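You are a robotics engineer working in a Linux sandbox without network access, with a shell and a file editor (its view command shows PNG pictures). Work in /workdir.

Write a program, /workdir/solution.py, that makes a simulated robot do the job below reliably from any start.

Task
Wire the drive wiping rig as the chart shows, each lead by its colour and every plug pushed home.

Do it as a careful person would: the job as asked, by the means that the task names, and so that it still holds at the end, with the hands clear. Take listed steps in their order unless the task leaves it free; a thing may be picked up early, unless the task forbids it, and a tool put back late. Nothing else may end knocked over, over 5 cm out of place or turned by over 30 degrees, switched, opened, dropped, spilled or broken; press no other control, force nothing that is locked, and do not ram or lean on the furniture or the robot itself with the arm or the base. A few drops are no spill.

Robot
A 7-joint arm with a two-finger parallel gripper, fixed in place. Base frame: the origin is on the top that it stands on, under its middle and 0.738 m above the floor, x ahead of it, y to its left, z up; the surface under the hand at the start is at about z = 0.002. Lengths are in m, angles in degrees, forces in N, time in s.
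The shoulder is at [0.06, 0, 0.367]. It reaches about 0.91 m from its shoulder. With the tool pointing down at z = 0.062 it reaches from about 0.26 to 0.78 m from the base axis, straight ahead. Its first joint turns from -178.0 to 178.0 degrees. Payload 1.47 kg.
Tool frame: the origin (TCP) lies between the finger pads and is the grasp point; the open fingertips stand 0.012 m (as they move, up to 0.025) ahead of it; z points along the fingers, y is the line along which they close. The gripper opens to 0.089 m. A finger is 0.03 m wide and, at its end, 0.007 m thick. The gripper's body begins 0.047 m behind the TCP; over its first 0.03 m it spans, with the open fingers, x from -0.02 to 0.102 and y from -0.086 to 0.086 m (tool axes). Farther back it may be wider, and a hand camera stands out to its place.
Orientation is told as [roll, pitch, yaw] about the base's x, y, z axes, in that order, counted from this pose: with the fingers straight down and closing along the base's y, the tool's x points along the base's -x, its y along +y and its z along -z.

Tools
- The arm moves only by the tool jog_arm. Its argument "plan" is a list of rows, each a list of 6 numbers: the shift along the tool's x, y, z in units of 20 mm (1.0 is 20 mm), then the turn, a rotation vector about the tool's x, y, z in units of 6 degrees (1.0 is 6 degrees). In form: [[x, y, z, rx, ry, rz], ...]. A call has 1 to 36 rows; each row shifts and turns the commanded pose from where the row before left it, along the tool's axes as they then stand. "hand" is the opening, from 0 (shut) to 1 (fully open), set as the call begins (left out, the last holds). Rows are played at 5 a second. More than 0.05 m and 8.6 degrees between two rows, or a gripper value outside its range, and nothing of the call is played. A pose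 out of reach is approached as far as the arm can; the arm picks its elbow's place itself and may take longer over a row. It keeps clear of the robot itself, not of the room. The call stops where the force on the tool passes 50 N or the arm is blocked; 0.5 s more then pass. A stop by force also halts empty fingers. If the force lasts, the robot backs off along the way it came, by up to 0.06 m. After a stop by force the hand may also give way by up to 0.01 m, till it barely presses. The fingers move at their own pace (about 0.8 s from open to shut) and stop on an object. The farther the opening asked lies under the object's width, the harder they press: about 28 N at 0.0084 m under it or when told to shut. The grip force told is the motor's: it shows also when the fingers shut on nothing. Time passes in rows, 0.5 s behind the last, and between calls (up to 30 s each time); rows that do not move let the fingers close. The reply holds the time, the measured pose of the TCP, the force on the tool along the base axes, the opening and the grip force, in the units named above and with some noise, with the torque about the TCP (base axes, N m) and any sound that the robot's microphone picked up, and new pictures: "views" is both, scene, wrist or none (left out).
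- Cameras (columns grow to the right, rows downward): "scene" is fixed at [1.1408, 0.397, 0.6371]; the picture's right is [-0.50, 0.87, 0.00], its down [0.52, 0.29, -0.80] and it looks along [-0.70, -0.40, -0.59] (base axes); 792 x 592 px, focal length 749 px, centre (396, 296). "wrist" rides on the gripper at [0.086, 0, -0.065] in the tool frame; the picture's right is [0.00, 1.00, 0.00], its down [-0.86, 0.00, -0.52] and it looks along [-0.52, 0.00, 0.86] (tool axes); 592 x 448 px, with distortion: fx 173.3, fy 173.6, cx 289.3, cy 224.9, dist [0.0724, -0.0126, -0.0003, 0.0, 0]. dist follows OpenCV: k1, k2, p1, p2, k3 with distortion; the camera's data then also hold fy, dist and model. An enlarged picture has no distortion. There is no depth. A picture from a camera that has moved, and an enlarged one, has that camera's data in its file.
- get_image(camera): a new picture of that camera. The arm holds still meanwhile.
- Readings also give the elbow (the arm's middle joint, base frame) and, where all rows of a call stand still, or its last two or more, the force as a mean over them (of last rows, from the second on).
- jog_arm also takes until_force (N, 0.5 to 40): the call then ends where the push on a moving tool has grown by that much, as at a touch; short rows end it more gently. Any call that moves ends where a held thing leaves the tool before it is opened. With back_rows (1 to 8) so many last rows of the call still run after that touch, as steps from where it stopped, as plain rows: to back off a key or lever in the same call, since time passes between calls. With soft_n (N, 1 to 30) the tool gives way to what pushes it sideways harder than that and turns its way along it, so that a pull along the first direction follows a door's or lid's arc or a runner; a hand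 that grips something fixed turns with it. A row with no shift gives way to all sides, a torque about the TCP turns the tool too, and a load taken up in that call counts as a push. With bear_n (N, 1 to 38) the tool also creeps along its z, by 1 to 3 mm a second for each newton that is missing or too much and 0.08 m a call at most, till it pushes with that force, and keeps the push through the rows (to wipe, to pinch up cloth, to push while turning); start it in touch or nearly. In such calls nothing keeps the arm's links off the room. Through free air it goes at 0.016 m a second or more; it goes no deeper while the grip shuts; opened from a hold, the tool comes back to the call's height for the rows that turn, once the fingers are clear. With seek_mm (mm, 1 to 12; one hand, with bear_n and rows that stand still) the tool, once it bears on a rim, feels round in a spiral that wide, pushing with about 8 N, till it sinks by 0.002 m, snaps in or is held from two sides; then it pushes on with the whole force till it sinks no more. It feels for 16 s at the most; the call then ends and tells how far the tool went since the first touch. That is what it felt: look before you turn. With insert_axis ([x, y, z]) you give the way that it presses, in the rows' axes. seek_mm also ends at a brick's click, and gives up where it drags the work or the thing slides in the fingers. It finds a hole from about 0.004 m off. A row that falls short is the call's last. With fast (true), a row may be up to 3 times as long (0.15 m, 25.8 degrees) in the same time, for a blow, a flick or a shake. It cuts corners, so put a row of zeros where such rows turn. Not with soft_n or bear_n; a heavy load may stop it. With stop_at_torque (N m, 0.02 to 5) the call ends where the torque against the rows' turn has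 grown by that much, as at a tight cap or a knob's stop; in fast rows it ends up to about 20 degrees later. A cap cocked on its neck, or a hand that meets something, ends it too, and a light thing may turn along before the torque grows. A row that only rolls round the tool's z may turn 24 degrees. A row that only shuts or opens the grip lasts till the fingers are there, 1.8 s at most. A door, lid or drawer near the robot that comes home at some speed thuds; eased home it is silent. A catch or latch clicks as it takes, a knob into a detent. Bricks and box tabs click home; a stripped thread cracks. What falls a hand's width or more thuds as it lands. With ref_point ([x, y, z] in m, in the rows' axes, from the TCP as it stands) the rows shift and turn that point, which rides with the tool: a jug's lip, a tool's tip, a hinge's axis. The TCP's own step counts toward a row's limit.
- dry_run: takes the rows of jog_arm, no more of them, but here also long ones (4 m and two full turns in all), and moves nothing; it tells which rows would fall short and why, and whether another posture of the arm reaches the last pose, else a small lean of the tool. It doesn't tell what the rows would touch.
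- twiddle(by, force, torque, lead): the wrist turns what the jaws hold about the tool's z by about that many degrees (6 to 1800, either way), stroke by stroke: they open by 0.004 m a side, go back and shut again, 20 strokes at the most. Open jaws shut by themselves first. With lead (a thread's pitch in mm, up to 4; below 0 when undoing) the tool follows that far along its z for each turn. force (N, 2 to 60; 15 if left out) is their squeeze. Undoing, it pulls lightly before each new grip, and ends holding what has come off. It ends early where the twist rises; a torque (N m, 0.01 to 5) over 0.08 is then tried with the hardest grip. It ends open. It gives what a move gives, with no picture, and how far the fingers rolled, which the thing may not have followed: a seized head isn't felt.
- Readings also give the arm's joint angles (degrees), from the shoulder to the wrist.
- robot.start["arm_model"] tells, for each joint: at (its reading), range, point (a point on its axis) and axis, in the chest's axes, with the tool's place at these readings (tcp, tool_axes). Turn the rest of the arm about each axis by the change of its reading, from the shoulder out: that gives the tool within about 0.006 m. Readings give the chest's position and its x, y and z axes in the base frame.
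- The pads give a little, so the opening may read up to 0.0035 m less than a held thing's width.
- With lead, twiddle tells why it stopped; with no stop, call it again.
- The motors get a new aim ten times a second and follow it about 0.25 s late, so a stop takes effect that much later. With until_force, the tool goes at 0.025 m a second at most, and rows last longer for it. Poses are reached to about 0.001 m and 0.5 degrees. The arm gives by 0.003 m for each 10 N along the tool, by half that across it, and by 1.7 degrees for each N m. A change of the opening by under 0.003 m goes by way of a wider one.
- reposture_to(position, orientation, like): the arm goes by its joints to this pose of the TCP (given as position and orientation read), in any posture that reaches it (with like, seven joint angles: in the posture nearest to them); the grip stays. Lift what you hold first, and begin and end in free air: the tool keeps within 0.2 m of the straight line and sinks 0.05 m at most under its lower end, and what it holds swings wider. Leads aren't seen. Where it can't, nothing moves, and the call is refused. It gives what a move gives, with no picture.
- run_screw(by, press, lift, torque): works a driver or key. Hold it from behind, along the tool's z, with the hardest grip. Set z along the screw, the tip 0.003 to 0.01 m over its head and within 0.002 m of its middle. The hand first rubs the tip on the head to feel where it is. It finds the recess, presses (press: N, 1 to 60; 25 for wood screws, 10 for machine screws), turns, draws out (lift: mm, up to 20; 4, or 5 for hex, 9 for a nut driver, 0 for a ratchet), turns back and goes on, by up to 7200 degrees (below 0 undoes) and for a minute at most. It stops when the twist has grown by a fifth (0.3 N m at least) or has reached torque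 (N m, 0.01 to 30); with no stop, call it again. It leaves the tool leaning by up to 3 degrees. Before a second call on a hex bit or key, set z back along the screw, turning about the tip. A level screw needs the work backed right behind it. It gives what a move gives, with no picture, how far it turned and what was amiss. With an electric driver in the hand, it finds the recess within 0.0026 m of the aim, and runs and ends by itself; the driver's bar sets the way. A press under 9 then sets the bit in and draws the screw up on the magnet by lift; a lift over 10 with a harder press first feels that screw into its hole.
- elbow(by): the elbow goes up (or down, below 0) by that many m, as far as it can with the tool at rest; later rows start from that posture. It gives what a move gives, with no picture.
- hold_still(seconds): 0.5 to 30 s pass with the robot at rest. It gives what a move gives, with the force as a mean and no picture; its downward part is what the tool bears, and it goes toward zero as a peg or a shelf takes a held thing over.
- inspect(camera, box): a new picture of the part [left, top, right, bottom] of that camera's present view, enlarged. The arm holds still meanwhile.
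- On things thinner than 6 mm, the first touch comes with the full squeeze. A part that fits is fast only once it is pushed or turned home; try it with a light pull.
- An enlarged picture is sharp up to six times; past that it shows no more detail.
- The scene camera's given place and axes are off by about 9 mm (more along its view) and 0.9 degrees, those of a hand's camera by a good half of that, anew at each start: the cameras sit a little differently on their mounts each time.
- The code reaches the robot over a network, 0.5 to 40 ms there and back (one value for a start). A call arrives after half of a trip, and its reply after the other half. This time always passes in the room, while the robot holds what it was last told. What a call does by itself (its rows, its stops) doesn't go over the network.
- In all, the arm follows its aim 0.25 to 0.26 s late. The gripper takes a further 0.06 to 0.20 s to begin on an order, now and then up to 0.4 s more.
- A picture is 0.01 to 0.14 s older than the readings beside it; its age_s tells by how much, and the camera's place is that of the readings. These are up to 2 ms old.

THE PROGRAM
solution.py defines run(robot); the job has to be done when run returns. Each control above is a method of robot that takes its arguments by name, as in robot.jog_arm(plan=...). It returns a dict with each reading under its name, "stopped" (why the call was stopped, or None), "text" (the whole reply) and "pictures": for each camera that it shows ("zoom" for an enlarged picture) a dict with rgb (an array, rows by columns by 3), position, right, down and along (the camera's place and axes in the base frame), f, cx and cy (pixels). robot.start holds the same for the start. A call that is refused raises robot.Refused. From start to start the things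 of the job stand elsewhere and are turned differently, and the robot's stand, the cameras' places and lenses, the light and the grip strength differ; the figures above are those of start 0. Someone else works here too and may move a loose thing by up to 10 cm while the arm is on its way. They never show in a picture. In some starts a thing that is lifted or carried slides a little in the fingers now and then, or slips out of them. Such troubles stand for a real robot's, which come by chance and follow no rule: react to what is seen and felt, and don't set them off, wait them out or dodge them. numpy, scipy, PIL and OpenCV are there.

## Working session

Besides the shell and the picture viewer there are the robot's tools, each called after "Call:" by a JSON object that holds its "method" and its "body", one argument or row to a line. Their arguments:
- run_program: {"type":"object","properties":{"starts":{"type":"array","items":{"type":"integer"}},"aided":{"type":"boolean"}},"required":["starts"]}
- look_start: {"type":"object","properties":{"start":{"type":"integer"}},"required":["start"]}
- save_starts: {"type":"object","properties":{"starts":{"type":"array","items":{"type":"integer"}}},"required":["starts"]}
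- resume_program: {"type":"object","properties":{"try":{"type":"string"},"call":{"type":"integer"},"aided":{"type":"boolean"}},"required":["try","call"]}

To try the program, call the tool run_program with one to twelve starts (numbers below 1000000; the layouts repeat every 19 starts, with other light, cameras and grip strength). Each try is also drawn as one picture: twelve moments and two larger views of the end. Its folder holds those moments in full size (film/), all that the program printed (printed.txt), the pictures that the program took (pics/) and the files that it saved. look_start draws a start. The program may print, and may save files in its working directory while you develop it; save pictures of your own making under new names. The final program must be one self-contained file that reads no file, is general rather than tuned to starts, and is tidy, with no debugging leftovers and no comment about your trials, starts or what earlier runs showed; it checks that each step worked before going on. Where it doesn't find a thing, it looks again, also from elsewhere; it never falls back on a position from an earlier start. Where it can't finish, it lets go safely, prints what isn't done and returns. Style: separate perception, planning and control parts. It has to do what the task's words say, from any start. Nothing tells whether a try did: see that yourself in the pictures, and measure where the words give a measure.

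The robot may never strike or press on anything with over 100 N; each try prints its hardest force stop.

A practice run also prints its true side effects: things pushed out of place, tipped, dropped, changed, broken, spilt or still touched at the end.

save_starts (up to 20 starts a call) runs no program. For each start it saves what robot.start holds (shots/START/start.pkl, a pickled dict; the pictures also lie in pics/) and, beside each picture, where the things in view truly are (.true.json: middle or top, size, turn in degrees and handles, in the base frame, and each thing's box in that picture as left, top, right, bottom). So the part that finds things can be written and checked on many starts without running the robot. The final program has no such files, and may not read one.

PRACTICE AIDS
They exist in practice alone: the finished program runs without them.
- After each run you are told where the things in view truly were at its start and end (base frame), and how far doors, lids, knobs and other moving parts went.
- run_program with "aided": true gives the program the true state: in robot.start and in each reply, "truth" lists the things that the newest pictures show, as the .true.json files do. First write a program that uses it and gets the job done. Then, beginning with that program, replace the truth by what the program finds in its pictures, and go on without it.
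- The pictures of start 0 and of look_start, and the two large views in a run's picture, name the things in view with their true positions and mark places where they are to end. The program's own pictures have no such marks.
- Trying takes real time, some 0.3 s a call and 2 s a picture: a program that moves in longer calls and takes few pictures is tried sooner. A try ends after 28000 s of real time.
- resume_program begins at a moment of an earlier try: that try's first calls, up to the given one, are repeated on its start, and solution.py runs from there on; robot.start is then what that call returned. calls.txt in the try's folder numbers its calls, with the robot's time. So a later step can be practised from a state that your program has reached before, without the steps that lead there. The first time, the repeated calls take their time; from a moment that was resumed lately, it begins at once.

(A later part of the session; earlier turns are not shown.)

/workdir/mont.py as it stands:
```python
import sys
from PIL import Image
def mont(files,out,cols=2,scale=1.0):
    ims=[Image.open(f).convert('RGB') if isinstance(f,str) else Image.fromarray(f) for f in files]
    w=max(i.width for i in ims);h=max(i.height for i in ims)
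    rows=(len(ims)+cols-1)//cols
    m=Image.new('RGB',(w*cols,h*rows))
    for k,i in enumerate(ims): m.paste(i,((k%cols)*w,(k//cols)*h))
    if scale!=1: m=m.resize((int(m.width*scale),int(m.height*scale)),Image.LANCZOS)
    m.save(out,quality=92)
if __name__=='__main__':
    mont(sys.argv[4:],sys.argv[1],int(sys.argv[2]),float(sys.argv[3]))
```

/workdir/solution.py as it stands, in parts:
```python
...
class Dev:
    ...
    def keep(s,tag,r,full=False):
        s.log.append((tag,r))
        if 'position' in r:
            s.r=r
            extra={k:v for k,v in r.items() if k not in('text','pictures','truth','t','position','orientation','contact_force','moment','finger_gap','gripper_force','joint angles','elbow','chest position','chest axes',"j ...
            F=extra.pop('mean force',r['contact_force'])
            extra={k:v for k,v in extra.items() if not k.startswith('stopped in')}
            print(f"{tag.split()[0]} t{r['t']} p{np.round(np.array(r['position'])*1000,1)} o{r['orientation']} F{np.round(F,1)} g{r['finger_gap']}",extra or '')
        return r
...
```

View /workdir/v/a.jpg

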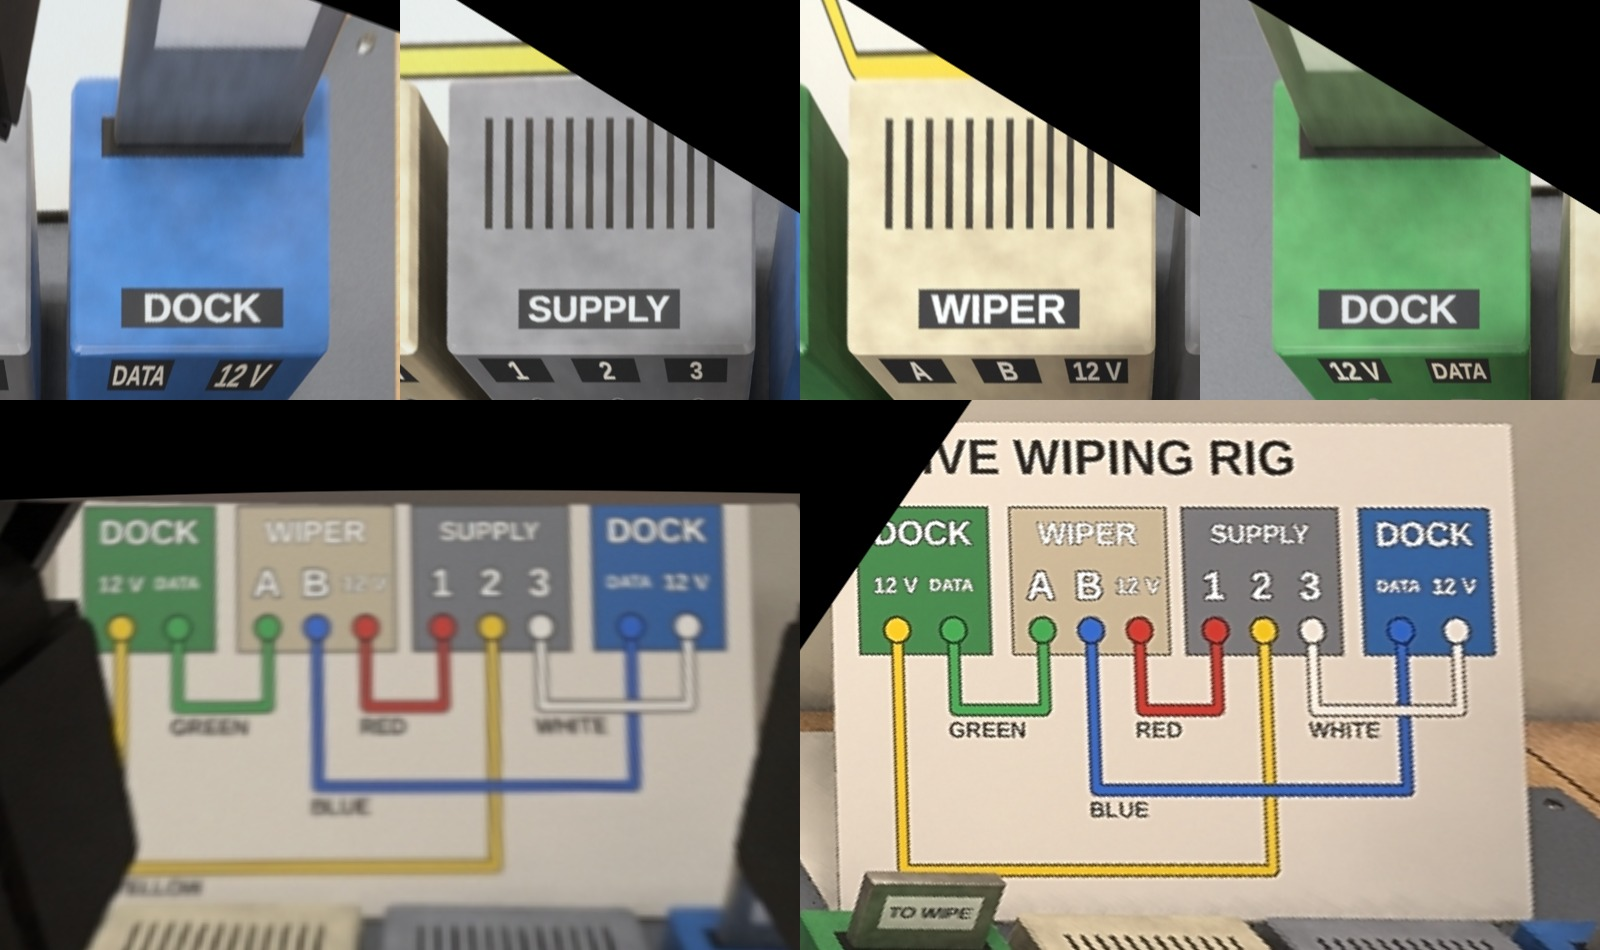

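```bash
cd /workdir && mkdir -p src && cat > src/a_head.py <<'EOF'
"""Wire the drive wiping rig as its chart shows.

The program finds the row of boxes, calibrates the hand camera on the sockets, reads the
chart, and then takes one plug after the other to its socket and pushes it in till it snaps.
Lengths are in metres and angles in radians unless a name says otherwise.
"""
import cv2
import numpy as np
from scipy import ndimage
from scipy.optimize import least_squares
from scipy.spatial.transform import Rotation

# ======================================================================================
# The shapes of the things and of the robot
# ======================================================================================
UP = np.array([0.0, 0.0, 1.0])
TABLE_Z = 0.002

# The rig's own axes: s runs along the row from the blue dock to the green one, d points
# out of the faces that carry the sockets.
SOCKET_S = np.array([-0.220, -0.176, -0.106, -0.068, -0.030, 0.030, 0.068, 0.106, 0.176, 0.220])
SOCKET_KIND = ("power", "data", "power", "power", "power", "power", "data", "data", "data", "power")
SOCKET_Z = TABLE_Z + 0.036
BOX_TOP = TABLE_Z + 0.058
BOX_DEPTH = 0.108
ROW_HALF = 0.249
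DOCK_S = 0.198

TOOL_DOWN = np.diag([-1.0, 1.0, -1.0])


def unit(angle):
    """The level unit vector with this bearing."""
    return np.array([np.cos(angle), np.sin(angle), 0.0])


def wrap(angle):
    return (angle + np.pi) % (2 * np.pi) - np.pi


def turn(axis, angle):
    return Rotation.from_rotvec(np.asarray(axis, float) * angle).as_matrix()


def upright(heading):
    """Tool axes with the fingers down, astride this bearing, and the camera behind them."""
    return turn(UP, heading) @ TOOL_DOWN


EOF
cat > src/b_rig.py <<'EOF'
# ======================================================================================
# Perception
# ======================================================================================
class View:
    """A picture with the camera that took it; mount corrects that camera's given pose."""

    def __init__(self, picture, mount=np.zeros(7)):
        self.picture = picture
        self.rgb = np.ascontiguousarray(picture["rgb"], dtype=np.uint8)
        axes = np.stack([picture["right"], picture["down"], picture["along"]], axis=1)
        self.position = np.asarray(picture["position"]) + axes @ mount[:3]
        self.axes = axes @ Rotation.from_rotvec(mount[3:6]).as_matrix()
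        self.focal = np.array([picture["f"], picture.get("fy", picture["f"])]) * (1 + mount[6])
        self.centre = np.array([picture["cx"], picture["cy"]])
        self.dist = picture.get("dist", (0.0, 0.0))

    def project(self, points):
        """Pixels of base-frame points; those beside or behind the camera go far off the picture."""
        local = (np.asarray(points) - self.position) @ self.axes
        flat = local[..., :2] / np.maximum(local[..., 2:], 1e-6)
        r2 = np.minimum((flat ** 2).sum(-1, keepdims=True), 5.0)
        pixels = self.centre + self.focal * flat * (1 + self.dist[0] * r2 + self.dist[1] * r2 ** 2)
        return np.clip(pixels, -1e4, 1e4)

    def shows(self, points, margin=0):
        pixels = self.project(points)
        size = np.array(self.rgb.shape[1::-1])
        return np.all((pixels >= margin) & (pixels <= size - 1 - margin), axis=-1)

    def sample(self, points):
        """The colours seen at a grid of points, black where the picture ends."""
        pixels = self.project(points).astype(np.float32)
        return cv2.remap(self.rgb, pixels[..., 0], pixels[..., 1], cv2.INTER_LINEAR)


class Rig:
    """Where the row of boxes stands."""

    def __init__(self, x, y, bearing, socket_z=SOCKET_Z):
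        self.params = np.array([x, y, bearing, socket_z])
        self.origin = np.array([x, y, 0.0])
        self.along = unit(bearing)
        self.out = unit(bearing + np.pi / 2)
        self.heading = wrap(bearing - np.pi / 2)      # the way a plug points as it goes in
        self.socket_z = socket_z

    def point(self, s, d, z):
        s, d, z = (np.asarray(v, float)[..., None] for v in (s, d, z))
        return self.origin + s * self.along + d * self.out + z * UP

    def local(self, points):
        return (np.asarray(points) - self.origin) @ np.stack([self.along, self.out, UP], axis=1)

    def socket(self, index):
        return self.point(SOCKET_S[index], 0.0, self.socket_z)


def hue_masks(rgb):
    """Masks of the four strong colours in a picture."""
    hue, sat, val = cv2.split(cv2.cvtColor(np.float32(rgb) / 255, cv2.COLOR_RGB2HSV))
    lit = val > 0.12
    return {"red": lit & (sat > 0.42) & ((hue < 14) | (hue > 335)),
            "yellow": lit & (sat > 0.5) & (hue > 38) & (hue < 68),
            "green": lit & (sat > 0.3) & (hue > 90) & (hue < 165),
            "blue": lit & (sat > 0.4) & (hue > 195) & (hue < 245)}


def find_rig(views):
    """Rough place of the row from the tops of its two docks, or None."""
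    cell, half = 0.005, 1.0
    ticks = np.arange(-half, half + cell / 2, cell)
    x, y = np.meshgrid(ticks, ticks)
    grid = np.stack([x, y, np.full_like(x, BOX_TOP)], axis=-1)
    masks = [hue_masks(view.sample(grid)) for view in views]
    seen = np.maximum(sum(view.shows(grid).astype(np.float32) for view in views), 1)
    share = {c: sum(m[c].astype(np.float32) for m in masks) / seen for c in ("green", "blue")}
    middle, apart = len(ticks) // 2, round(DOCK_S / cell)
    best = (0.0, None)
    for degrees in range(-180, 180):
        warp = cv2.getRotationMatrix2D((middle, middle), degrees, 1.0)
        fits = []
        for colour, shift in (("green", -apart), ("blue", apart)):
            turned = cv2.warpAffine(share[colour], warp, x.shape)
            fit = cv2.blur(turned, (21, 17)) - 0.5 * cv2.blur(turned, (31, 27))
            fits.append(np.roll(np.maximum(fit, 0), shift, axis=1))
        score = np.sqrt(fits[0] * fits[1])
        row, column = np.unravel_index(score.argmax(), score.shape)
        if score[row, column] > best[0]:
            bearing = np.radians(degrees)
            front = ticks[column] * unit(bearing) + (ticks[row] + 0.035) * unit(bearing + np.pi / 2)
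            best = (score[row, column], Rig(front[0], front[1], bearing))
    return best


EOF
cat > t2.py <<'EOF'
exec(open('src/a_head.py').read()+open('src/b_rig.py').read())
import pickle,time
for k in range(19):
    s=pickle.load(open(f'shots/{k}/start.pkl','rb'))
    a,b=View(s['pictures']['scene']),View(s['pictures']['wrist'])
    t=time.time();out=[]
    for vs in ([a],[b],[a,b]):
        sc,r=find_rig(vs)
        out.append(f'{sc:.2f} {r.params[0]:.3f} {r.params[1]:.3f} {np.degrees(r.params[2]):.0f}' if r else 'None')
    print(k,' | '.join(out),round(time.time()-t,1), np.linalg.norm(r.point(.22,.02,0)-[.06,0,0]).round(3))
EOF
python3 t2.py
```

```text
0 0.58 0.550 -0.110 0 | 0.53 0.520 -0.145 0 | 0.46 0.525 -0.115 0 2.6 0.692
1 0.57 0.276 -0.382 -45 | 0.11 0.434 -0.267 -79 | 0.57 0.276 -0.382 -45 2.5 0.65
2 0.59 0.530 -0.080 0 | 0.53 0.515 -0.100 0 | 0.47 0.525 -0.100 0 2.6 0.69
3 0.57 0.485 -0.045 0 | 0.20 0.490 -0.095 0 | 0.51 0.474 -0.048 -1 2.5 0.635
4 0.58 0.547 -0.160 -1 | 0.62 0.530 -0.175 0 | 0.56 0.532 -0.164 -1 2.5 0.708
5 0.59 0.560 -0.115 0 | 0.61 0.525 -0.120 0 | 0.55 0.530 -0.120 0 2.5 0.697
6 0.56 0.485 -0.015 0 | 0.50 0.513 -0.053 3 | 0.45 0.487 -0.043 2 2.5 0.646
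7 0.60 0.284 -0.455 -44 | 0.48 0.290 -0.460 -45 | 0.59 0.279 -0.456 -45 2.5 0.713
8 0.59 0.496 -0.071 1 | 0.28 0.495 -0.038 -9 | 0.57 0.486 -0.072 1 2.6 0.648
9 0.58 0.535 -0.165 0 | 0.21 0.581 -0.070 -40 | 0.54 0.527 -0.169 -1 2.7 0.704
10 0.61 0.540 -0.040 0 | 0.43 0.534 -0.037 -5 | 0.53 0.540 -0.040 0 2.7 0.7
11 0.60 0.282 -0.472 -46 | 0.38 0.120 -0.643 -40 | 0.44 0.278 -0.475 -46 2.5 0.73
12 0.58 0.524 -0.216 1 | 0.54 0.530 -0.235 0 | 0.56 0.514 -0.216 1 2.5 0.7
13 0.59 0.291 -0.462 -44 | 0.56 0.286 -0.456 -45 | 0.58 0.286 -0.456 -45 2.6 0.717
14 0.56 0.530 -0.130 0 | 0.34 0.524 -0.081 -11 | 0.54 0.527 -0.126 1 2.8 0.694
15 0.57 0.523 0.191 45 | 0.29 0.843 -0.039 64 | 0.43 0.516 0.211 46 3.1 0.707
16 0.58 0.540 -0.110 0 | 0.44 0.536 -0.114 -2 | 0.57 0.535 -0.110 0 2.7 0.701
17 0.60 0.515 -0.220 0 | 0.56 0.527 -0.196 -6 | 0.60 0.520 -0.220 0 2.6 0.709
18 0.59 0.500 -0.125 0 | 0.52 0.514 -0.078 -7 | 0.54 0.500 -0.125 0 2.7 0.668
```

```bash
cd /workdir && python3 - <<'EOF'
s=open('src/b_rig.py').read()
s=s.replace("""    best = (0.0, None)
""","""    best = (0.35, None)
""").replace("    return best\n","    return best[1]\n")
s+='''def darkness(rgb, scale):
    """How much darker each pixel is than the face around it (scale: pixels along the row)."""
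    level = np.log(np.float32(rgb).max(axis=-1) + 8)
    return cv2.morphologyEx(level, cv2.MORPH_CLOSE, np.ones((1, scale), np.uint8)) - level


def match_row(view, rough):
    """Refine the row's place by the pattern of its ten sockets and their labels, or None."""
    s, z = np.meshgrid(np.arange(-320, 321) / 1000, np.arange(-8, 23) / 1000)
    inner = np.abs(s[0]) <= 0.24
    beside = np.abs(s[:, inner, None] - SOCKET_S)
    widths = np.array([0.0065 if kind == "data" else 0.003 for kind in SOCKET_KIND])
    holes = (beside <= widths).any(axis=-1) & (np.abs(z[:, inner]) <= 0.003)
    labels = (beside <= 0.013).any(axis=-1) & (np.abs(z[:, inner] - 0.016) <= 0.005)
    pattern = cv2.GaussianBlur(np.float32(holes + 0.7 * labels), (0, 0), 1.2)
    best = (0.45, None)
    for swing in np.radians(np.arange(-6, 6.1, 0.5)):
        for d in np.arange(-0.06, 0.061, 0.002):
            rig = Rig(*rough.point(0, d, 0)[:2], rough.params[2] + swing)
            dark = darkness(view.sample(rig.point(s, 0, SOCKET_Z + z)), 31)
            scores = cv2.matchTemplate(dark, pattern, cv2.TM_CCOEFF_NORMED)[0]
            if scores.max() > best[0]:
                shift = s[0, scores.argmax()] - s[0, inner][0]
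                best = (scores.max(), Rig(*rig.point(shift, 0, 0)[:2], rig.params[2]))
    print('row score', best[0]) #DEV
    return best[1]


def peak(scores):
    """Column and row of the maximum to a part of a pixel, or None if it lies on the border."""
    v, u = np.unravel_index(scores.argmax(), scores.shape)
    if not (0 < u < scores.shape[1] - 1 and 0 < v < scores.shape[0] - 1):
        return None
    return np.array([at + (c - a) / (2 * (2 * b - a - c) + 1e-9)
                     for at, (a, b, c) in ((u, scores[v, u - 1:u + 2]), (v, scores[v - 1:v + 2, u]))])


def spot_socket(view, rig, index, reach):
    """The pixel of an empty socket's middle, sought this far round its expected place, or None."""
    cell = 0.00015
    pad = round(reach / cell)
    s, z = np.meshgrid(np.arange(-62 - pad, 63 + pad) * cell, np.arange(-40 - pad, 41 + pad) * cell)
    patch = rig.point(SOCKET_S[index] + s, 0, rig.socket_z + z)
    if not view.shows(patch[pad:-pad, pad:-pad]).all():
        return None
    if SOCKET_KIND[index] == "power":
        outside = np.hypot(s, z) - 0.0034
    else:
        outside = np.maximum(np.abs(s) - 0.0066, np.abs(z) - 0.0029)
    rim = (np.tanh(outside / 0.0003) * np.exp(-(outside / 0.0012) ** 2))[pad:-pad, pad:-pad]
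    rim = np.where(rim > 0, rim / rim[rim > 0].sum(), rim / -rim[rim < 0].sum())
    grey = np.float32(view.sample(patch)).mean(axis=-1)
    scores = cv2.matchTemplate(grey / (np.median(grey) + 1), np.float32(rim), cv2.TM_CCORR)
    found = peak(scores)
    if found is None or scores.max() < 0.2:
        return None
    ds, dz = (found - pad) * cell
    return view.project(rig.point(SOCKET_S[index] + ds, 0, rig.socket_z + dz))


def adjust(sightings, rig, mount):
    """Fit the row's place and the hand camera's mount to (picture, socket, pixel) sightings."""
    leeway = np.array([0.005, 0.005, 0.008, 0.01, 0.01, 0.01, 0.01])

    def errors(x):
        trial = Rig(*x[:4])
        misses = [(View(picture, x[4:]).project(trial.socket(index)) - pixel) / 0.3
                  for picture, index, pixel in sightings]
        return np.concatenate(misses + [x[4:] / leeway, [(x[3] - SOCKET_Z) / 0.002]])

    fit = least_squares(errors, np.r_[rig.params, mount], loss="soft_l1", f_scale=2.0, x_scale=0.001)
    return Rig(*fit.x[:4]), fit.x[4:], 0.3 * np.median(np.abs(fit.fun))


def block_corners(mask):
    """Corners of the largest solid block in a mask, clockwise from the top left, or None."""
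    solid = cv2.morphologyEx(np.uint8(mask), cv2.MORPH_CLOSE, np.ones((13, 13), np.uint8))
    solid = cv2.morphologyEx(np.uint8(ndimage.binary_fill_holes(solid)), cv2.MORPH_OPEN,
                             np.ones((41, 41), np.uint8))
    labels, count = ndimage.label(solid)
    if not count:
        return None
    pixels = np.argwhere(labels == np.bincount(labels[labels > 0]).argmax())[:, ::-1]
    return np.array([pixels[(pixels @ way).argmax()] for way in ((-1, -1), (1, -1), (1, 1), (-1, 1))])


def read_chart(view, rig):
    """The colour that the chart gives each socket, or None if it can't be read for sure."""
    s, rise = np.meshgrid(np.arange(400, -400, -1) / 1000, np.arange(360, 100, -1) / 1000)
    flat = view.sample(rig.point(s, -0.16 - 0.47 * rise, 0.88 * rise))
    masks = hue_masks(flat)
    blocks = [block_corners(masks[colour]) for colour in ("green", "blue")]
    if any(block is None for block in blocks):
        return None
    # The chart draws the row to scale; here in its own millimetres, down from the blocks' foot.
    drawn = [(x + dx, y) for x in (-193, 112) for dx, y in ((0, -87), (81, -87), (81, 0), (0, 0))]
    warp, _ = cv2.findHomography(np.float32(drawn), np.float32(np.vstack(blocks)))
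    if warp is None:
        return None

    def colours(places):
        pixels = cv2.perspectiveTransform(np.float32([places]), warp)
        return np.float32(cv2.remap(cv2.medianBlur(flat, 5), pixels[..., 0], pixels[..., 1], cv2.INTER_LINEAR))

    paper = np.median(colours([(x, 16) for x in (-110, 0, 110, -153, 153)])[0], axis=0)
    dots = colours([(-772 * place, -14) for place in SOCKET_S]) / np.maximum(paper, 1) * 200
    found = hue_masks(dots)
    found["white"] = dots.min(axis=-1) > 160
    names = [[colour for colour, mask in found.items() if mask[0, i]] for i in range(len(SOCKET_S))]
    if any(len(name) != 1 for name in names):
        return None
    chart = [name[0] for name in names]
    for colour in set(chart):
        kinds = [kind for kind, name in zip(SOCKET_KIND, chart) if name == colour]
        if len(kinds) != 2 or kinds[0] != kinds[1]:
            return None
    return chart


'''
open('src/b_rig.py','w').write(s)
EOF
cat > src/e_arm.py <<'EOF'
# ======================================================================================
# Control
# ======================================================================================
class Arm:
    """The robot's controls in terms of base-frame poses."""

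    def __init__(self, robot):
        self.robot = robot
        self.mount = np.zeros(7)
        self.lens = robot.start["pictures"]["wrist"]
        self._note(robot.start)
        self.aim = (self.position, self.axes)
        given = View(self.lens)
        self.camera_place = self.axes.T @ (given.position - self.position)
        self.camera_axes = self.axes.T @ given.axes

    def _note(self, reply):
        self.position = np.array(reply["position"])
        self.axes = Rotation.from_euler("xyz", reply["orientation"], degrees=True).as_matrix() @ TOOL_DOWN
        self.force = np.array(reply.get("mean force", reply["contact_force"]))
        self.gap = reply["finger_gap"]
        self.joints = np.array(reply["joint angles"])
        self.stopped = reply["stopped"]
        self.heard = str(reply.get("heard") or "")

    def move(self, *poses, step=0.04, rest=0, gap=None, **options):
        """Go straight through (position, axes) poses; tells whether nothing stopped the arm."""
        rows = []
        position, axes = self.aim
        for goal, goal_axes in poses:
            twist = Rotation.from_matrix(axes.T @ goal_axes).as_rotvec()
            count = int(np.ceil(max(np.linalg.norm(goal - position) / step,
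                                    np.linalg.norm(twist) / np.radians(8), 1)))
            for _ in range(count):
                rows.append(np.r_[axes.T @ (goal - position) / 0.02, np.degrees(twist) / 6] / count)
                axes = axes @ Rotation.from_rotvec(twist / count).as_matrix()
            position = np.array(goal, float)
        rows += [np.zeros(6)] * rest
        if gap is not None:
            options["hand"] = float(np.clip(gap / 0.089, 0, 1))
        heard = ""
        for first in range(0, len(rows), 36):
            self._note(self.robot.jog_arm(plan=np.array(rows[first:first + 36]).tolist(), **options))
            heard += self.heard
            if self.stopped:
                break
        self.heard = heard
        self._track(position, axes)
        return not self.stopped

    def _track(self, position, axes):
        """Keep the commanded pose, from which the next rows count."""
        if self.stopped:
            share = 1.0
        else:
            share = 0.3 if np.linalg.norm(self.force) < 2 else 0.0
        twist = Rotation.from_matrix(axes.T @ self.axes).as_rotvec()
        self.aim = (position + share * (self.position - position),
                    axes @ Rotation.from_rotvec(share * twist).as_matrix())

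    def take_posture(self, position, axes):
        """Reach this pose with the elbow up and the wrist well inside its range."""
        angles = Rotation.from_matrix(axes @ TOOL_DOWN).as_euler("xyz", degrees=True)
        bearing = np.degrees(np.arctan2(position[1], position[0] - 0.06))
        like = [bearing, 0, 0, 120, 0, 60, np.degrees(wrap(np.radians(180 + bearing - angles[2])))]
        self._note(self.robot.reposture_to(position=position.tolist(), orientation=angles.tolist(),
                                           like=[float(angle) for angle in like]))
        self.aim = (self.position, self.axes)

    def pose_to_see(self, camera_position, axes):
        return camera_position - axes @ self.camera_place, axes

    def look(self, points):
        """An enlarged picture from the hand that holds these points."""
        right, down, along = (self.axes @ self.camera_axes).T
        now = View(dict(self.lens, position=self.position + self.axes @ self.camera_place,
                        right=right, down=down, along=along), self.mount)
        size = np.array(now.rgb.shape[1::-1])
        pixels = now.project(np.reshape(points, (-1, 3)))
        low = np.clip(pixels.min(axis=0), 0, size - 40)
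        high = np.clip(pixels.max(axis=0), low + 40, size)
        reply = self.robot.inspect(camera="wrist", box=[int(v) for v in (*low, *high)])
        return View(reply["pictures"]["zoom"], self.mount)


def leaned(heading, back=0.0, side=0.0):
    """Upright tool axes, with the hand then leaned back and sideways (degrees)."""
    return turn(unit(heading), np.radians(side)) @ upright(heading) @ turn([0, 1, 0], -np.radians(back))


def corners(rig, s, d, z):
    return rig.point(*np.meshgrid(s, d, z))


def set_up(arm):
    rig = find_rig([View(arm.robot.start["pictures"]["scene"])])
    over = rig.point(-0.05, 0.15, 0.36)
    arm.move((np.r_[arm.position[:2], 0.36], arm.axes), (over, arm.axes), step=0.048)
    arm.take_posture(over, upright(rig.heading))
    arm.move(arm.pose_to_see(rig.point(0, 0.26, 0.23), leaned(rig.heading, 45)), rest=2, gap=0.089)
    view = arm.look(corners(rig, (-0.3, 0.3), (-0.03, 0.03), (0, 0.07)))
    rig = match_row(view, rig)
    print('row', rig.params)
    sightings = []

    def sight(view, reach):
        nonlocal rig
        for index in range(10):
            pixel = spot_socket(view, rig, index, reach)
            if pixel is not None:
                sightings.append((view.picture, index, pixel))
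        rig, arm.mount, miss = adjust(sightings, rig, arm.mount)
        print(len(sightings), (rig.params * 1000).round(1), (arm.mount * 1000).round(1), round(miss, 2))
    sight(view, 0.004)
    print(read_chart(arm.look(corners(rig, (-0.3, 0.3), (-0.27,), (0.1, 0.27))), rig))
    for s, swing, back, side, distance in ((0.13, 20, 20, 15, 0.2), (0.05, -25, 25, 0, 0.2), (-0.14, -20, 15, -12, 0.2), (-0.05, 25, 5, 0, 0.2)):
        axes = leaned(rig.heading + np.radians(swing), back, side)
        arm.move(arm.pose_to_see(rig.point(s, 0, SOCKET_Z) - distance * axes @ arm.camera_axes[:, 2], axes), rest=2)
        sight(arm.look(corners(rig, (s - 0.11, s + 0.11), (0,), (0.02, 0.055))), 0.008)
    arm.move((rig.point(0, 0.06, 0.14), upright(rig.heading)), (rig.point(0, 0.05, 0.065), upright(rig.heading)), rest=2)
    sight(arm.look(corners(rig, (-0.05, 0.05), (0,), (0.02, 0.055))), 0.004)
    return rig


EOF
cat > src/z_dev.py <<'EOF'


class _Spy:
    def __init__(s, robot):
        import sys, time
        sys.stdout = open('out.txt', 'w', buffering=1)
        s._r = robot; s.start = robot.start; s.Refused = robot.Refused; s.log = []; s.t0 = time.time(); s.n = 0; s.truth = robot.start.get('truth')
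        globals()['SPY'] = s
    def __getattr__(s, name):
        import time, inspect
        def call(**kw):
            s.n += 1
            who = '/'.join([f.function for f in inspect.stack(0)[1:5] if f.function not in ('move', 'look', 'run', '_run')][:2])
            r = getattr(s._r, name)(**kw)
            if r.get('pictures') and 'truth' in r: s.truth = r['truth']
            s.log.append(dict(n=s.n, who=who, name=name, kw=kw, r=dict(r, pictures={k: {a: b for a, b in v.items() if a != 'rgb'} for k, v in (r.get('pictures') or {}).items()})))
            for k, v in (r.get('pictures') or {}).items():
                s.log[-1]['r']['pictures'][k]['png'] = cv2.imencode('.png', np.ascontiguousarray(v['rgb']))[1]
            if 'position' in r:
                ex = {k: (v[:70] if isinstance(v, str) else v) for k, v in r.items() if v is not None and not k.startswith('stopped in') and k not in ('text', 'pictures', 'truth', 't', 'position', 'orientation', 'contact_force', 'moment', 'finger_gap', 'gripper_force', 'joint angles', 'elbow', 'chest position', 'chest axes', "joints allow a turn about the tool's z of", 'mean force')}
                print(f"  #{s.n} {who} t{r['t']:.0f} p{np.round(np.array(r['position'])*1000,1)} o{r['orientation']} F{np.round(r.get('mean force', r['contact_force']),1)} g{r['finger_gap']*1000:.1f}", ex or '')
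            else:
                print(f"  #{s.n} {who} {name}", r['text'][:150] if name == 'dry_run' else '')
            return r
        return call


_run = run
NOTES = {}
def run(robot):
    import pickle, time, sys, traceback
    out = sys.stdout
    spy = _Spy(robot)
    try:
        _run(spy)
    except BaseException:
        traceback.print_exc(file=sys.stdout); raise
    finally:
        print('real time', round(time.time() - spy.t0))
        pickle.dump(dict(log=spy.log, notes=NOTES), open('log.pkl', 'wb'))
EOF
cat > src/gather.py <<'EOF'
def run(robot):
    arm = Arm(robot)
    rig = set_up(arm)
    NOTES.update(rig=rig.params, mount=arm.mount, truth=robot.start['truth'])
    R = upright(rig.heading)
    arm.move((rig.point(0, 0.06, 0.2), R))
    for s in (-0.15, 0.15):
        arm.move(arm.pose_to_see(rig.point(s, 0.2, 0.3), R), rest=1)
        arm.look(corners(rig, (s - 0.26, s + 0.26), (-0.02, 0.36), (0,)))
    plugs = [t for t in robot.start['truth'] if 'plug' in t['name']]
    for t in plugs:
        c = np.array(t['centre']); h = np.radians(t['yaw'] + 90)
        r = np.linalg.norm(c[:2] - [0.06, 0])
        if not 0.21 < r < 0.69: continue
        arm.move((np.r_[c[:2], 0.11], upright(h)), rest=1, gap=0.089)
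        arm.look(c + np.array([[a, b, 0] for a in (-0.05, 0.05) for b in (-0.05, 0.05)]) @ upright(h).T)
        NOTES.setdefault('plugs', []).append((robot.n, t))
EOF
cat src/a_head.py src/b_rig.py src/e_arm.py src/gather.py src/z_dev.py > solution.py
```

```text
(no output)
```

Call:
{"method": "run_program", "body": {
  "starts": [1,3,10,15],
  "aided": true
}}

```text
start 1: the program ran to its end; ended at 43 s after 36 calls; force stops 0; side effects: none; picture: runs/007_start1/film.png
truly, at the start (base frame, m): green data lead middle [0.573, -0.549, 0.005]; green lead plug middle [0.525, -0.673, 0.009], turned 142.0 degrees; green lead plug middle [0.464, -0.626, 0.01], turned 142.0 degrees; yellow power lead middle [0.51, -0.323, 0.005]; yellow lead plug middle [0.456, -0.445, 0.01], turned 140.0 degrees; yellow lead plug middle [0.398, -0.396, 0.01], turned 140.0 degrees; red power lead middle [0.461, -0.228, 0.005]; red lead plug middle [0.378, -0.332, 0.01], turned 125.0 degrees; red lead plug middle [0.334, -0.269, 0.01], turned 125.0 degrees; blue data lead middle [0.332, -0.099, 0.007]; blue lead plug middle [0.305, -0.227, 0.01], turned 150.0 degrees; blue lead plug middle [0.239, -0.189, 0.01], turned 150.0 degrees; white power lead middle [0.418, -0.054, -0.002]; white lead plug middle [0.333, -0.156, 0.01], turned 124.0 degrees; white lead plug middle [0.291, -0.093, 0.01], turned 124.0 degrees
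truly, at the end (base frame, m): green data lead middle [0.573, -0.549, 0.005]; green lead plug middle [0.525, -0.673, 0.009], turned 142.0 degrees; green lead plug middle [0.464, -0.626, 0.01], turned 142.0 degrees; yellow power lead middle [0.51, -0.323, 0.005]; yellow lead plug middle [0.456, -0.445, 0.01], turned 140.0 degrees; yellow lead plug middle [0.398, -0.396, 0.01], turned 140.0 degrees; red power lead middle [0.461, -0.228, 0.005]; red lead plug middle [0.378, -0.332, 0.01], turned 125.0 degrees; red lead plug middle [0.334, -0.269, 0.01], turned 125.0 degrees; blue data lead middle [0.332, -0.099, 0.007]; blue lead plug middle [0.305, -0.227, 0.01], turned 150.0 degrees; blue lead plug middle [0.239, -0.189, 0.01], turned 150.0 degrees; white power lead middle [0.418, -0.054, -0.002]; white lead plug middle [0.333, -0.156, 0.01], turned 124.0 degrees; white lead plug middle [0.291, -0.093, 0.01], turned 124.0 degrees; parts box lid flap middle [0.044, 0.03, 0.002], turned to 0.0 degrees (shut 90.0, open 0.0)
truly, parts that move: parts box lid flap turns from 90 (shut) to 0 (open) degrees: 0 at the start, 0 to 0 on the way, 0 at the end

start 3: the program ran to its end; ended at 44 s after 34 calls; force stops 0; side effects: none; picture: runs/007_start3/film.png
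truly, at the start (base frame, m): green data lead middle [0.783, 0.113, 0.005]; green lead plug middle [0.831, -0.011, 0.01], turned -176.0 degrees; green lead plug middle [0.755, -0.016, 0.01], turned -176.0 degrees; yellow power lead middle [0.665, 0.144, 0.005]; yellow lead plug middle [0.668, 0.011, 0.01], turned 165.0 degrees; yellow lead plug middle [0.595, 0.031, 0.01], turned 165.0 degrees; red power lead middle [0.451, 0.165, 0.005]; red lead plug middle [0.546, 0.072, 0.01], turned -151.0 degrees; red lead plug middle [0.48, 0.035, 0.01], turned -151.0 degrees; blue data lead middle [0.324, 0.109, 0.005]; blue lead plug middle [0.352, -0.021, 0.01], turned 176.0 degrees; blue lead plug middle [0.276, -0.016, 0.01], turned 174.0 degrees; white power lead middle [0.274, 0.183, 0.006]; white lead plug middle [0.265, 0.052, 0.01], turned 156.0 degrees; white lead plug middle [0.193, 0.076, 0.01], turned 160.0 degrees; wiring chart middle [0.467, -0.325, 0.135], turned 178.0 degrees
truly, at the end (base frame, m): green data lead middle [0.783, 0.113, 0.005]; green lead plug middle [0.831, -0.011, 0.01], turned -176.0 degrees; green lead plug middle [0.755, -0.016, 0.01], turned -176.0 degrees; yellow power lead middle [0.665, 0.144, 0.005]; yellow lead plug middle [0.668, 0.011, 0.01], turned 165.0 degrees; yellow lead plug middle [0.595, 0.031, 0.01], turned 165.0 degrees; red power lead middle [0.451, 0.165, 0.005]; red lead plug middle [0.546, 0.072, 0.01], turned -151.0 degrees; red lead plug middle [0.48, 0.035, 0.01], turned -151.0 degrees; blue data lead middle [0.324, 0.109, 0.005]; blue lead plug middle [0.352, -0.021, 0.01], turned 176.0 degrees; blue lead plug middle [0.276, -0.016, 0.01], turned 174.0 degrees; white power lead middle [0.274, 0.183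, 0.006]; white lead plug middle [0.265, 0.052, 0.01], turned 156.0 degrees; white lead plug middle [0.193, 0.076, 0.01], turned 160.0 degrees; wiring chart middle [0.467, -0.325, 0.135], turned 178.0 degrees

start 10: the program ran to its end; ended at 42 s after 36 calls; force stops 0; side effects: none; picture: runs/007_start10/film.png
truly, at the start (base frame, m): green data lead middle [0.673, 0.206, 0.005]; green lead plug middle [0.752, 0.095, 0.01], turned -159.0 degrees; green lead plug middle [0.691, 0.083, 0.01], turned -150.0 degrees; yellow power lead middle [0.61, 0.12, 0.006]; yellow lead plug middle [0.684, 0.011, 0.01], turned -161.0 degrees; yellow lead plug middle [0.611, -0.014, 0.01], turned -163.0 degrees; red power lead middle [0.45, 0.108, 0.009]; red lead plug middle [0.55, 0.025, 0.01], turned -146.0 degrees; red lead plug middle [0.488, -0.018, 0.01], turned -146.0 degrees; blue data lead middle [0.426, 0.187, 0.005]; blue lead plug middle [0.416, 0.054, 0.01], turned 159.0 degrees; blue lead plug middle [0.346, 0.081, 0.01], turned 160.0 degrees; white power lead middle [0.3, 0.128, 0.005]; white lead plug middle [0.315, -0.004, 0.01], turned 172.0 degrees; white lead plug middle [0.24, 0.01, 0.01], turned 169.0 degrees
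truly, at the end (base frame, m): green data lead middle [0.673, 0.206, 0.005]; green lead plug middle [0.752, 0.095, 0.01], turned -159.0 degrees; green lead plug middle [0.691, 0.083, 0.01], turned -150.0 degrees; yellow power lead middle [0.61, 0.12, 0.006]; yellow lead plug middle [0.684, 0.011, 0.01], turned -161.0 degrees; yellow lead plug middle [0.611, -0.014, 0.01], turned -163.0 degrees; red power lead middle [0.45, 0.108, 0.009]; red lead plug middle [0.55, 0.025, 0.01], turned -146.0 degrees; red lead plug middle [0.488, -0.018, 0.01], turned -146.0 degrees; blue data lead middle [0.426, 0.187, 0.005]; blue lead plug middle [0.416, 0.054, 0.01], turned 159.0 degrees; blue lead plug middle [0.346, 0.081, 0.01], turned 160.0 degrees; white power lead middle [0.3, 0.128, 0.005]; white lead plug middle [0.315, -0.004, 0.01], turned 172.0 degrees; white lead plug middle [0.24, 0.01, 0.01], turned 169.0 degrees; parts box lid flap middle [0.06, 0.052, 0.002], turned to 0.0 degrees (shut 90.0, open 0.0)
truly, parts that move: parts box lid flap turns from 90 (shut) to 0 (open) degrees: 0 at the start, 0 to 0 on the way, 0 at the end

start 15: the program ran to its end; ended at 41 s after 34 calls; force stops 0; side effects: none; picture: runs/007_start15/film.png
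truly, at the start (base frame, m): green data lead middle [0.462, 0.526, 0.004]; green lead plug middle [0.592, 0.534, 0.01], turned -100.0 degrees; green lead plug middle [0.579, 0.459, 0.01], turned -101.0 degrees; yellow power lead middle [0.425, 0.46, 0.007]; yellow lead plug middle [0.552, 0.419, 0.01], turned -123.0 degrees; yellow lead plug middle [0.508, 0.357, 0.01], turned -124.0 degrees; red power lead middle [0.453, 0.385, 0.007]; red lead plug middle [0.569, 0.319, 0.01], turned -136.0 degrees; red lead plug middle [0.513, 0.267, 0.01], turned -136.0 degrees; blue data lead middle [0.332, 0.416, 0.006]; blue lead plug middle [0.421, 0.319, 0.01], turned -151.0 degrees; blue lead plug middle [0.354, 0.284, 0.01], turned -154.0 degrees; white power lead middle [0.137, 0.173, 0.005]; white lead plug middle [0.263, 0.128, 0.01], turned -126.0 degrees; white lead plug middle [0.218, 0.067, 0.01], turned -126.0 degrees; wiring chart middle [0.702, 0.032, 0.135], turned -134.0 degrees
truly, at the end (base frame, m): green data lead middle [0.462, 0.526, 0.004]; green lead plug middle [0.592, 0.534, 0.01], turned -100.0 degrees; green lead plug middle [0.579, 0.459, 0.01], turned -101.0 degrees; yellow power lead middle [0.425, 0.46, 0.007]; yellow lead plug middle [0.552, 0.419, 0.01], turned -123.0 degrees; yellow lead plug middle [0.508, 0.357, 0.01], turned -124.0 degrees; red power lead middle [0.453, 0.385, 0.007]; red lead plug middle [0.569, 0.319, 0.01], turned -136.0 degrees; red lead plug middle [0.513, 0.267, 0.01], turned -136.0 degrees; blue data lead middle [0.332, 0.416, 0.006]; blue lead plug middle [0.421, 0.319, 0.01], turned -151.0 degrees; blue lead plug middle [0.354, 0.284, 0.01], turned -154.0 degrees; white power lead middle [0.137, 0.173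, 0.005]; white lead plug middle [0.263, 0.128, 0.01], turned -126.0 degrees; white lead plug middle [0.218, 0.067, 0.01], turned -126.0 degrees; parts box lid flap middle [0.112, -0.027, 0.002], turned to 0.0 degrees (shut 90.0, open 0.0)
truly, parts that move: parts box lid flap turns from 90 (shut) to 0 (open) degrees: 0 at the start, 0 to 0 on the way, 0 at the end
```

```bash
cd /workdir; for r in $(ls -d runs/* | tail -4); do echo $r; grep -v '^  #.*[0-9t] $' $r/out.txt; done
```

```text
runs/007_start1
row score 0.52734715
row [ 0.29062089 -0.3853732  -0.78539816  0.038     ]
9 [ 292.6 -384.6 -784.6   38.3] [-0.  -1.7  1.1  1.8  0.9  3.5  0.5] 0.03
['white', 'blue', 'white', 'yellow', 'red', 'red', 'blue', 'green', 'green', 'yellow']
14 [ 292.4 -379.4 -790.2   38.9] [-2.7 -2.2 -2.8  1.  -3.8  5.2  0.9] 0.04
18 [ 293.2 -380.3 -787.5   38.3] [-2.4 -2.3 -2.1  3.5 -0.8  4.6  1.7] 0.1
22 [ 293.5 -380.4 -785.2   37.2] [-2.7 -3.3 -1.3  4.2  1.7  3.6  0. ] 0.12
26 [ 293.7 -380.8 -784.7   37.4] [-2.3 -3.  -1.6  4.4  1.5  3.2  1.8] 0.13
28 [ 293.7 -380.8 -784.8   37.5] [-2.4 -3.3 -0.3  2.9  2.4  3.5 -4.4] 0.13
real time 81
runs/007_start10
row score 0.47948143
row [ 0.53000152 -0.06017452  0.01745329  0.038     ]
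6 [531.4 -69.    6.8  37.3] [ 0.   4.3 -2.6 -4.9  1.2  4.8 -1.3] 0.1
None
11 [526.1 -62.   -4.8  38.4] [ -4.2   2.9 -11.4  -6.9  -4.3   9.1   4.3] 0.12
15 [527.7 -62.4  -5.6  38.4] [ -2.9   3.9 -10.3  -3.9  -4.4  11.3   4.1] 0.12
19 [527.9 -62.   -2.2  36.3] [-3.5  2.  -9.  -3.1 -1.7  9.7  1.2] 0.11
23 [528.3 -62.1  -1.7  36.5] [-2.9  2.2 -9.4 -2.6 -2.4  9.2  3.2] 0.15
25 [528.4 -62.1  -1.7  36.6] [-2.8  2.1 -8.4 -3.7 -2.4  8.9 -1.3] 0.14
real time 78
runs/007_start15
row score 0.58726794
row [0.52467323 0.21496046 0.78539816 0.038     ]
10 [525.2 216.  780.3  38.1] [ 0.  -0.9  0.5  0.8  1.2  5.2  0.2] 0.04
['white', 'blue', 'white', 'yellow', 'red', 'red', 'blue', 'green', 'green', 'yellow']
15 [521.4 221.8 782.6  38.4] [ 0.7 -2.9 -6.6 -1.6  3.8  4.9  0.7] 0.05
19 [521.5 222.  785.   37.4] [ 0.1 -3.4 -6.3  1.   6.9  4.5  2.9] 0.09
23 [521.5 222.3 784.6  37. ] [ 0.1 -3.7 -5.5  1.7  7.3  4.9  0.3] 0.1
27 [522.3 222.8 785.6  37.2] [ 1.  -3.5 -5.6  1.6  7.4  4.4  1.3] 0.16
29 [522.4 222.8 785.5  37.2] [ 1.  -3.6 -5.2  1.1  7.4  4.4 -0.4] 0.16
real time 79
runs/007_start3
row score 0.54848415
row [ 0.4770003  -0.05506981  0.00872665  0.038     ]
9 [477.9 -58.   -1.9  37.7] [ 0.   2.  -1.2 -2.2  1.3  5.6 -0.6] 0.06
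['white', 'blue', 'white', 'yellow', 'red', 'red', 'blue', 'green', 'green', 'yellow']
14 [476.8 -62.7  -0.6  37.7] [-1.3  2.8  3.3 -3.3  2.2  5.2 -0.7] 0.07
18 [476.2 -62.4   0.7  36.6] [-2.2  1.8  3.4 -2.2  3.4  4.9 -0.1] 0.07
22 [476.2 -62.1  -0.6  36.2] [-2.2  1.5  4.1 -1.7  3.1  5.8 -2.8] 0.09
26 [ 4.764e+02 -6.220e+01 -4.000e-01  3.640e+01] [-2.1  1.7  3.9 -1.7  3.   5.6 -1.9] 0.08
28 [ 4.764e+02 -6.220e+01 -4.000e-01  3.640e+01] [-2.3  1.6  4.8 -2.5  4.5  6.  -6.1] 0.14
real time 79
```

```bash
cd /workdir && python3 mont.py v/a.jpg 4 0.65 $(for s in 10 1 3; do ls runs/007_start$s/pics/*zoom.png | sed -n '1p;2p;8p;9p'; done)
```

```text
(no output)
```

View /workdir/v/a.jpg

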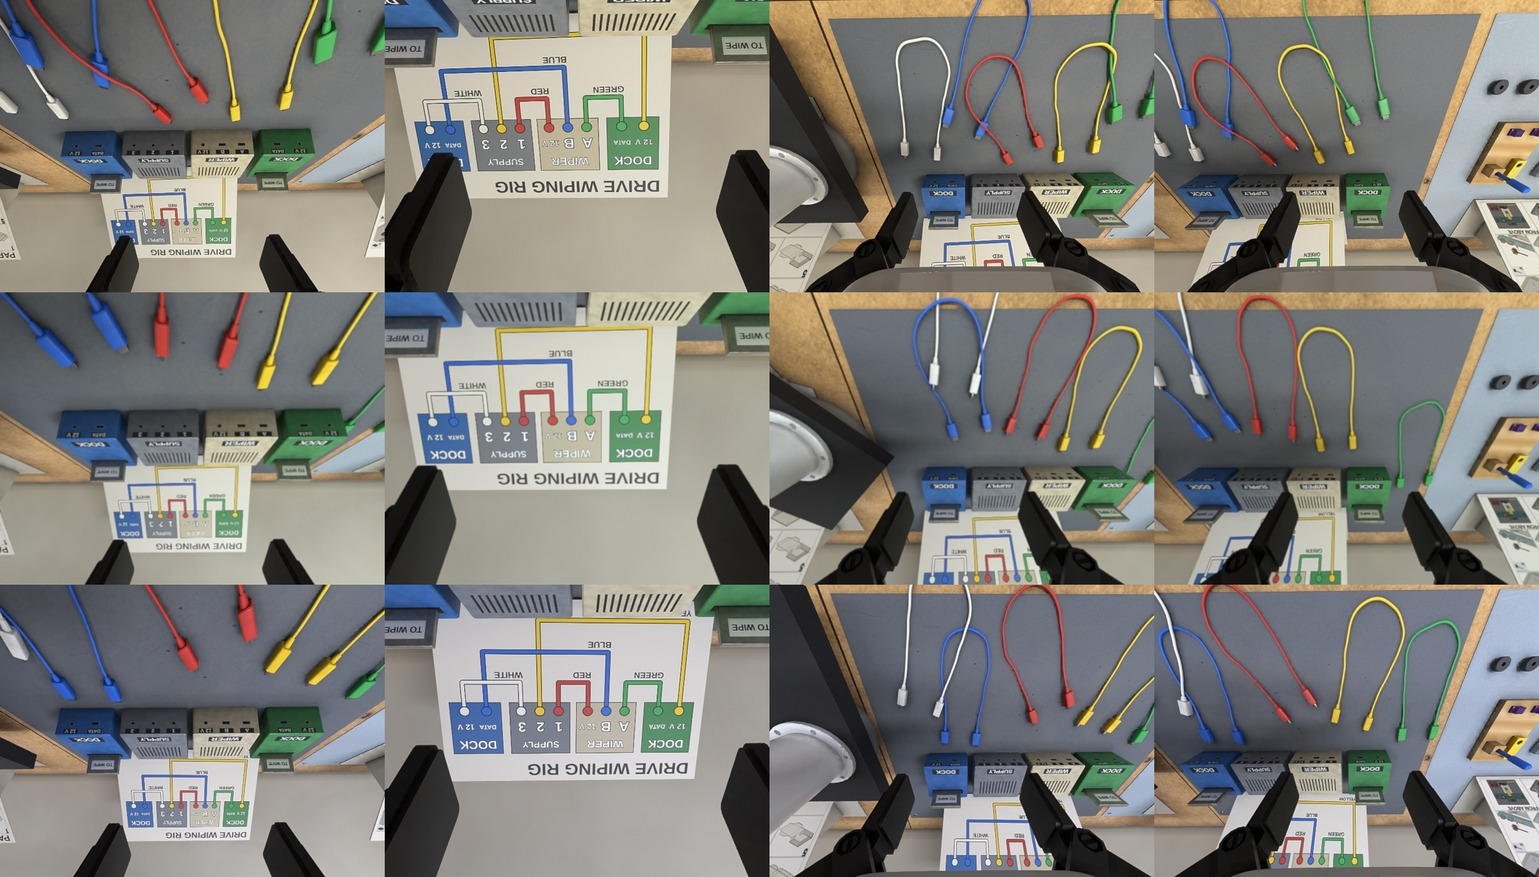

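```bash
cd /workdir && cat > off.py <<'EOF'
import pickle,glob,sys,time,os
from mont import mont
for f in sorted(glob.glob('/workdir/src/[a-e]_*.py')): exec(open(f).read())
def load(run):
    D=pickle.load(open(f'/workdir/runs/{run}/log.pkl','rb'))
    D['by']={e['n']:e for e in D['log']}
    return D
def view_of(D,n,mount=None):
    p=dict(list(D['by'][n]['r']['pictures'].values())[0]); p['rgb']=cv2.imdecode(p['png'],1)
    return View(p,D['notes']['mount'] if mount is None else mount)
EOF
cat > t3.py <<'EOF'
from off import *
ims=[]
for run in ('007_start1','007_start3','007_start10','007_start15'):
    D=load(run)
    for n,t in D['notes']['plugs']:
        v=view_of(D,n); ims.append(v.rgb[60:390,170:420])
mont(ims,'v/a.jpg',8,0.75)
log=pickle.load(open('runs/005_start0/log.pkl','rb')); m,S=pickle.load(open('cal0.pkl','rb'))
ims=[]
for (t,r),c,yaw in zip([e for e in log if e[0]=='top'],([.56,-.023,.0095],[.411,.014,.0095]),(162,-156)):
    v=View(r['pictures']['zoom'],m); a,b=np.meshgrid(np.arange(-400,300)*1e-4,np.arange(-150,150)*1e-4); h=np.radians(yaw+90)
    for z in (0,.006):
        ims.append(v.sample(np.array(c)+[0,0,z]+a[...,None]*unit(h)+b[...,None]*unit(h+np.pi/2)))
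for (t,r),c,yaw in zip([e for e in log if e[0]=='pre'],([.56,-.023,.0095],[.411,.014,.0095]),(162,-156)):
    v=View(r['pictures']['zoom'],m); h=np.radians(yaw+90)
    for z in (0,.007):
        ims.append(v.sample(np.array(c)+[0,0,z]+a[...,None]*unit(h)+b[...,None]*unit(h+np.pi/2)))
for i in ims: i[:12,::50]=255; i[::50,:12]=255; i[:30,400]=255
mont(ims,'v/b.jpg',2)
EOF
python3 t3.py
```

```text
(no output)
```

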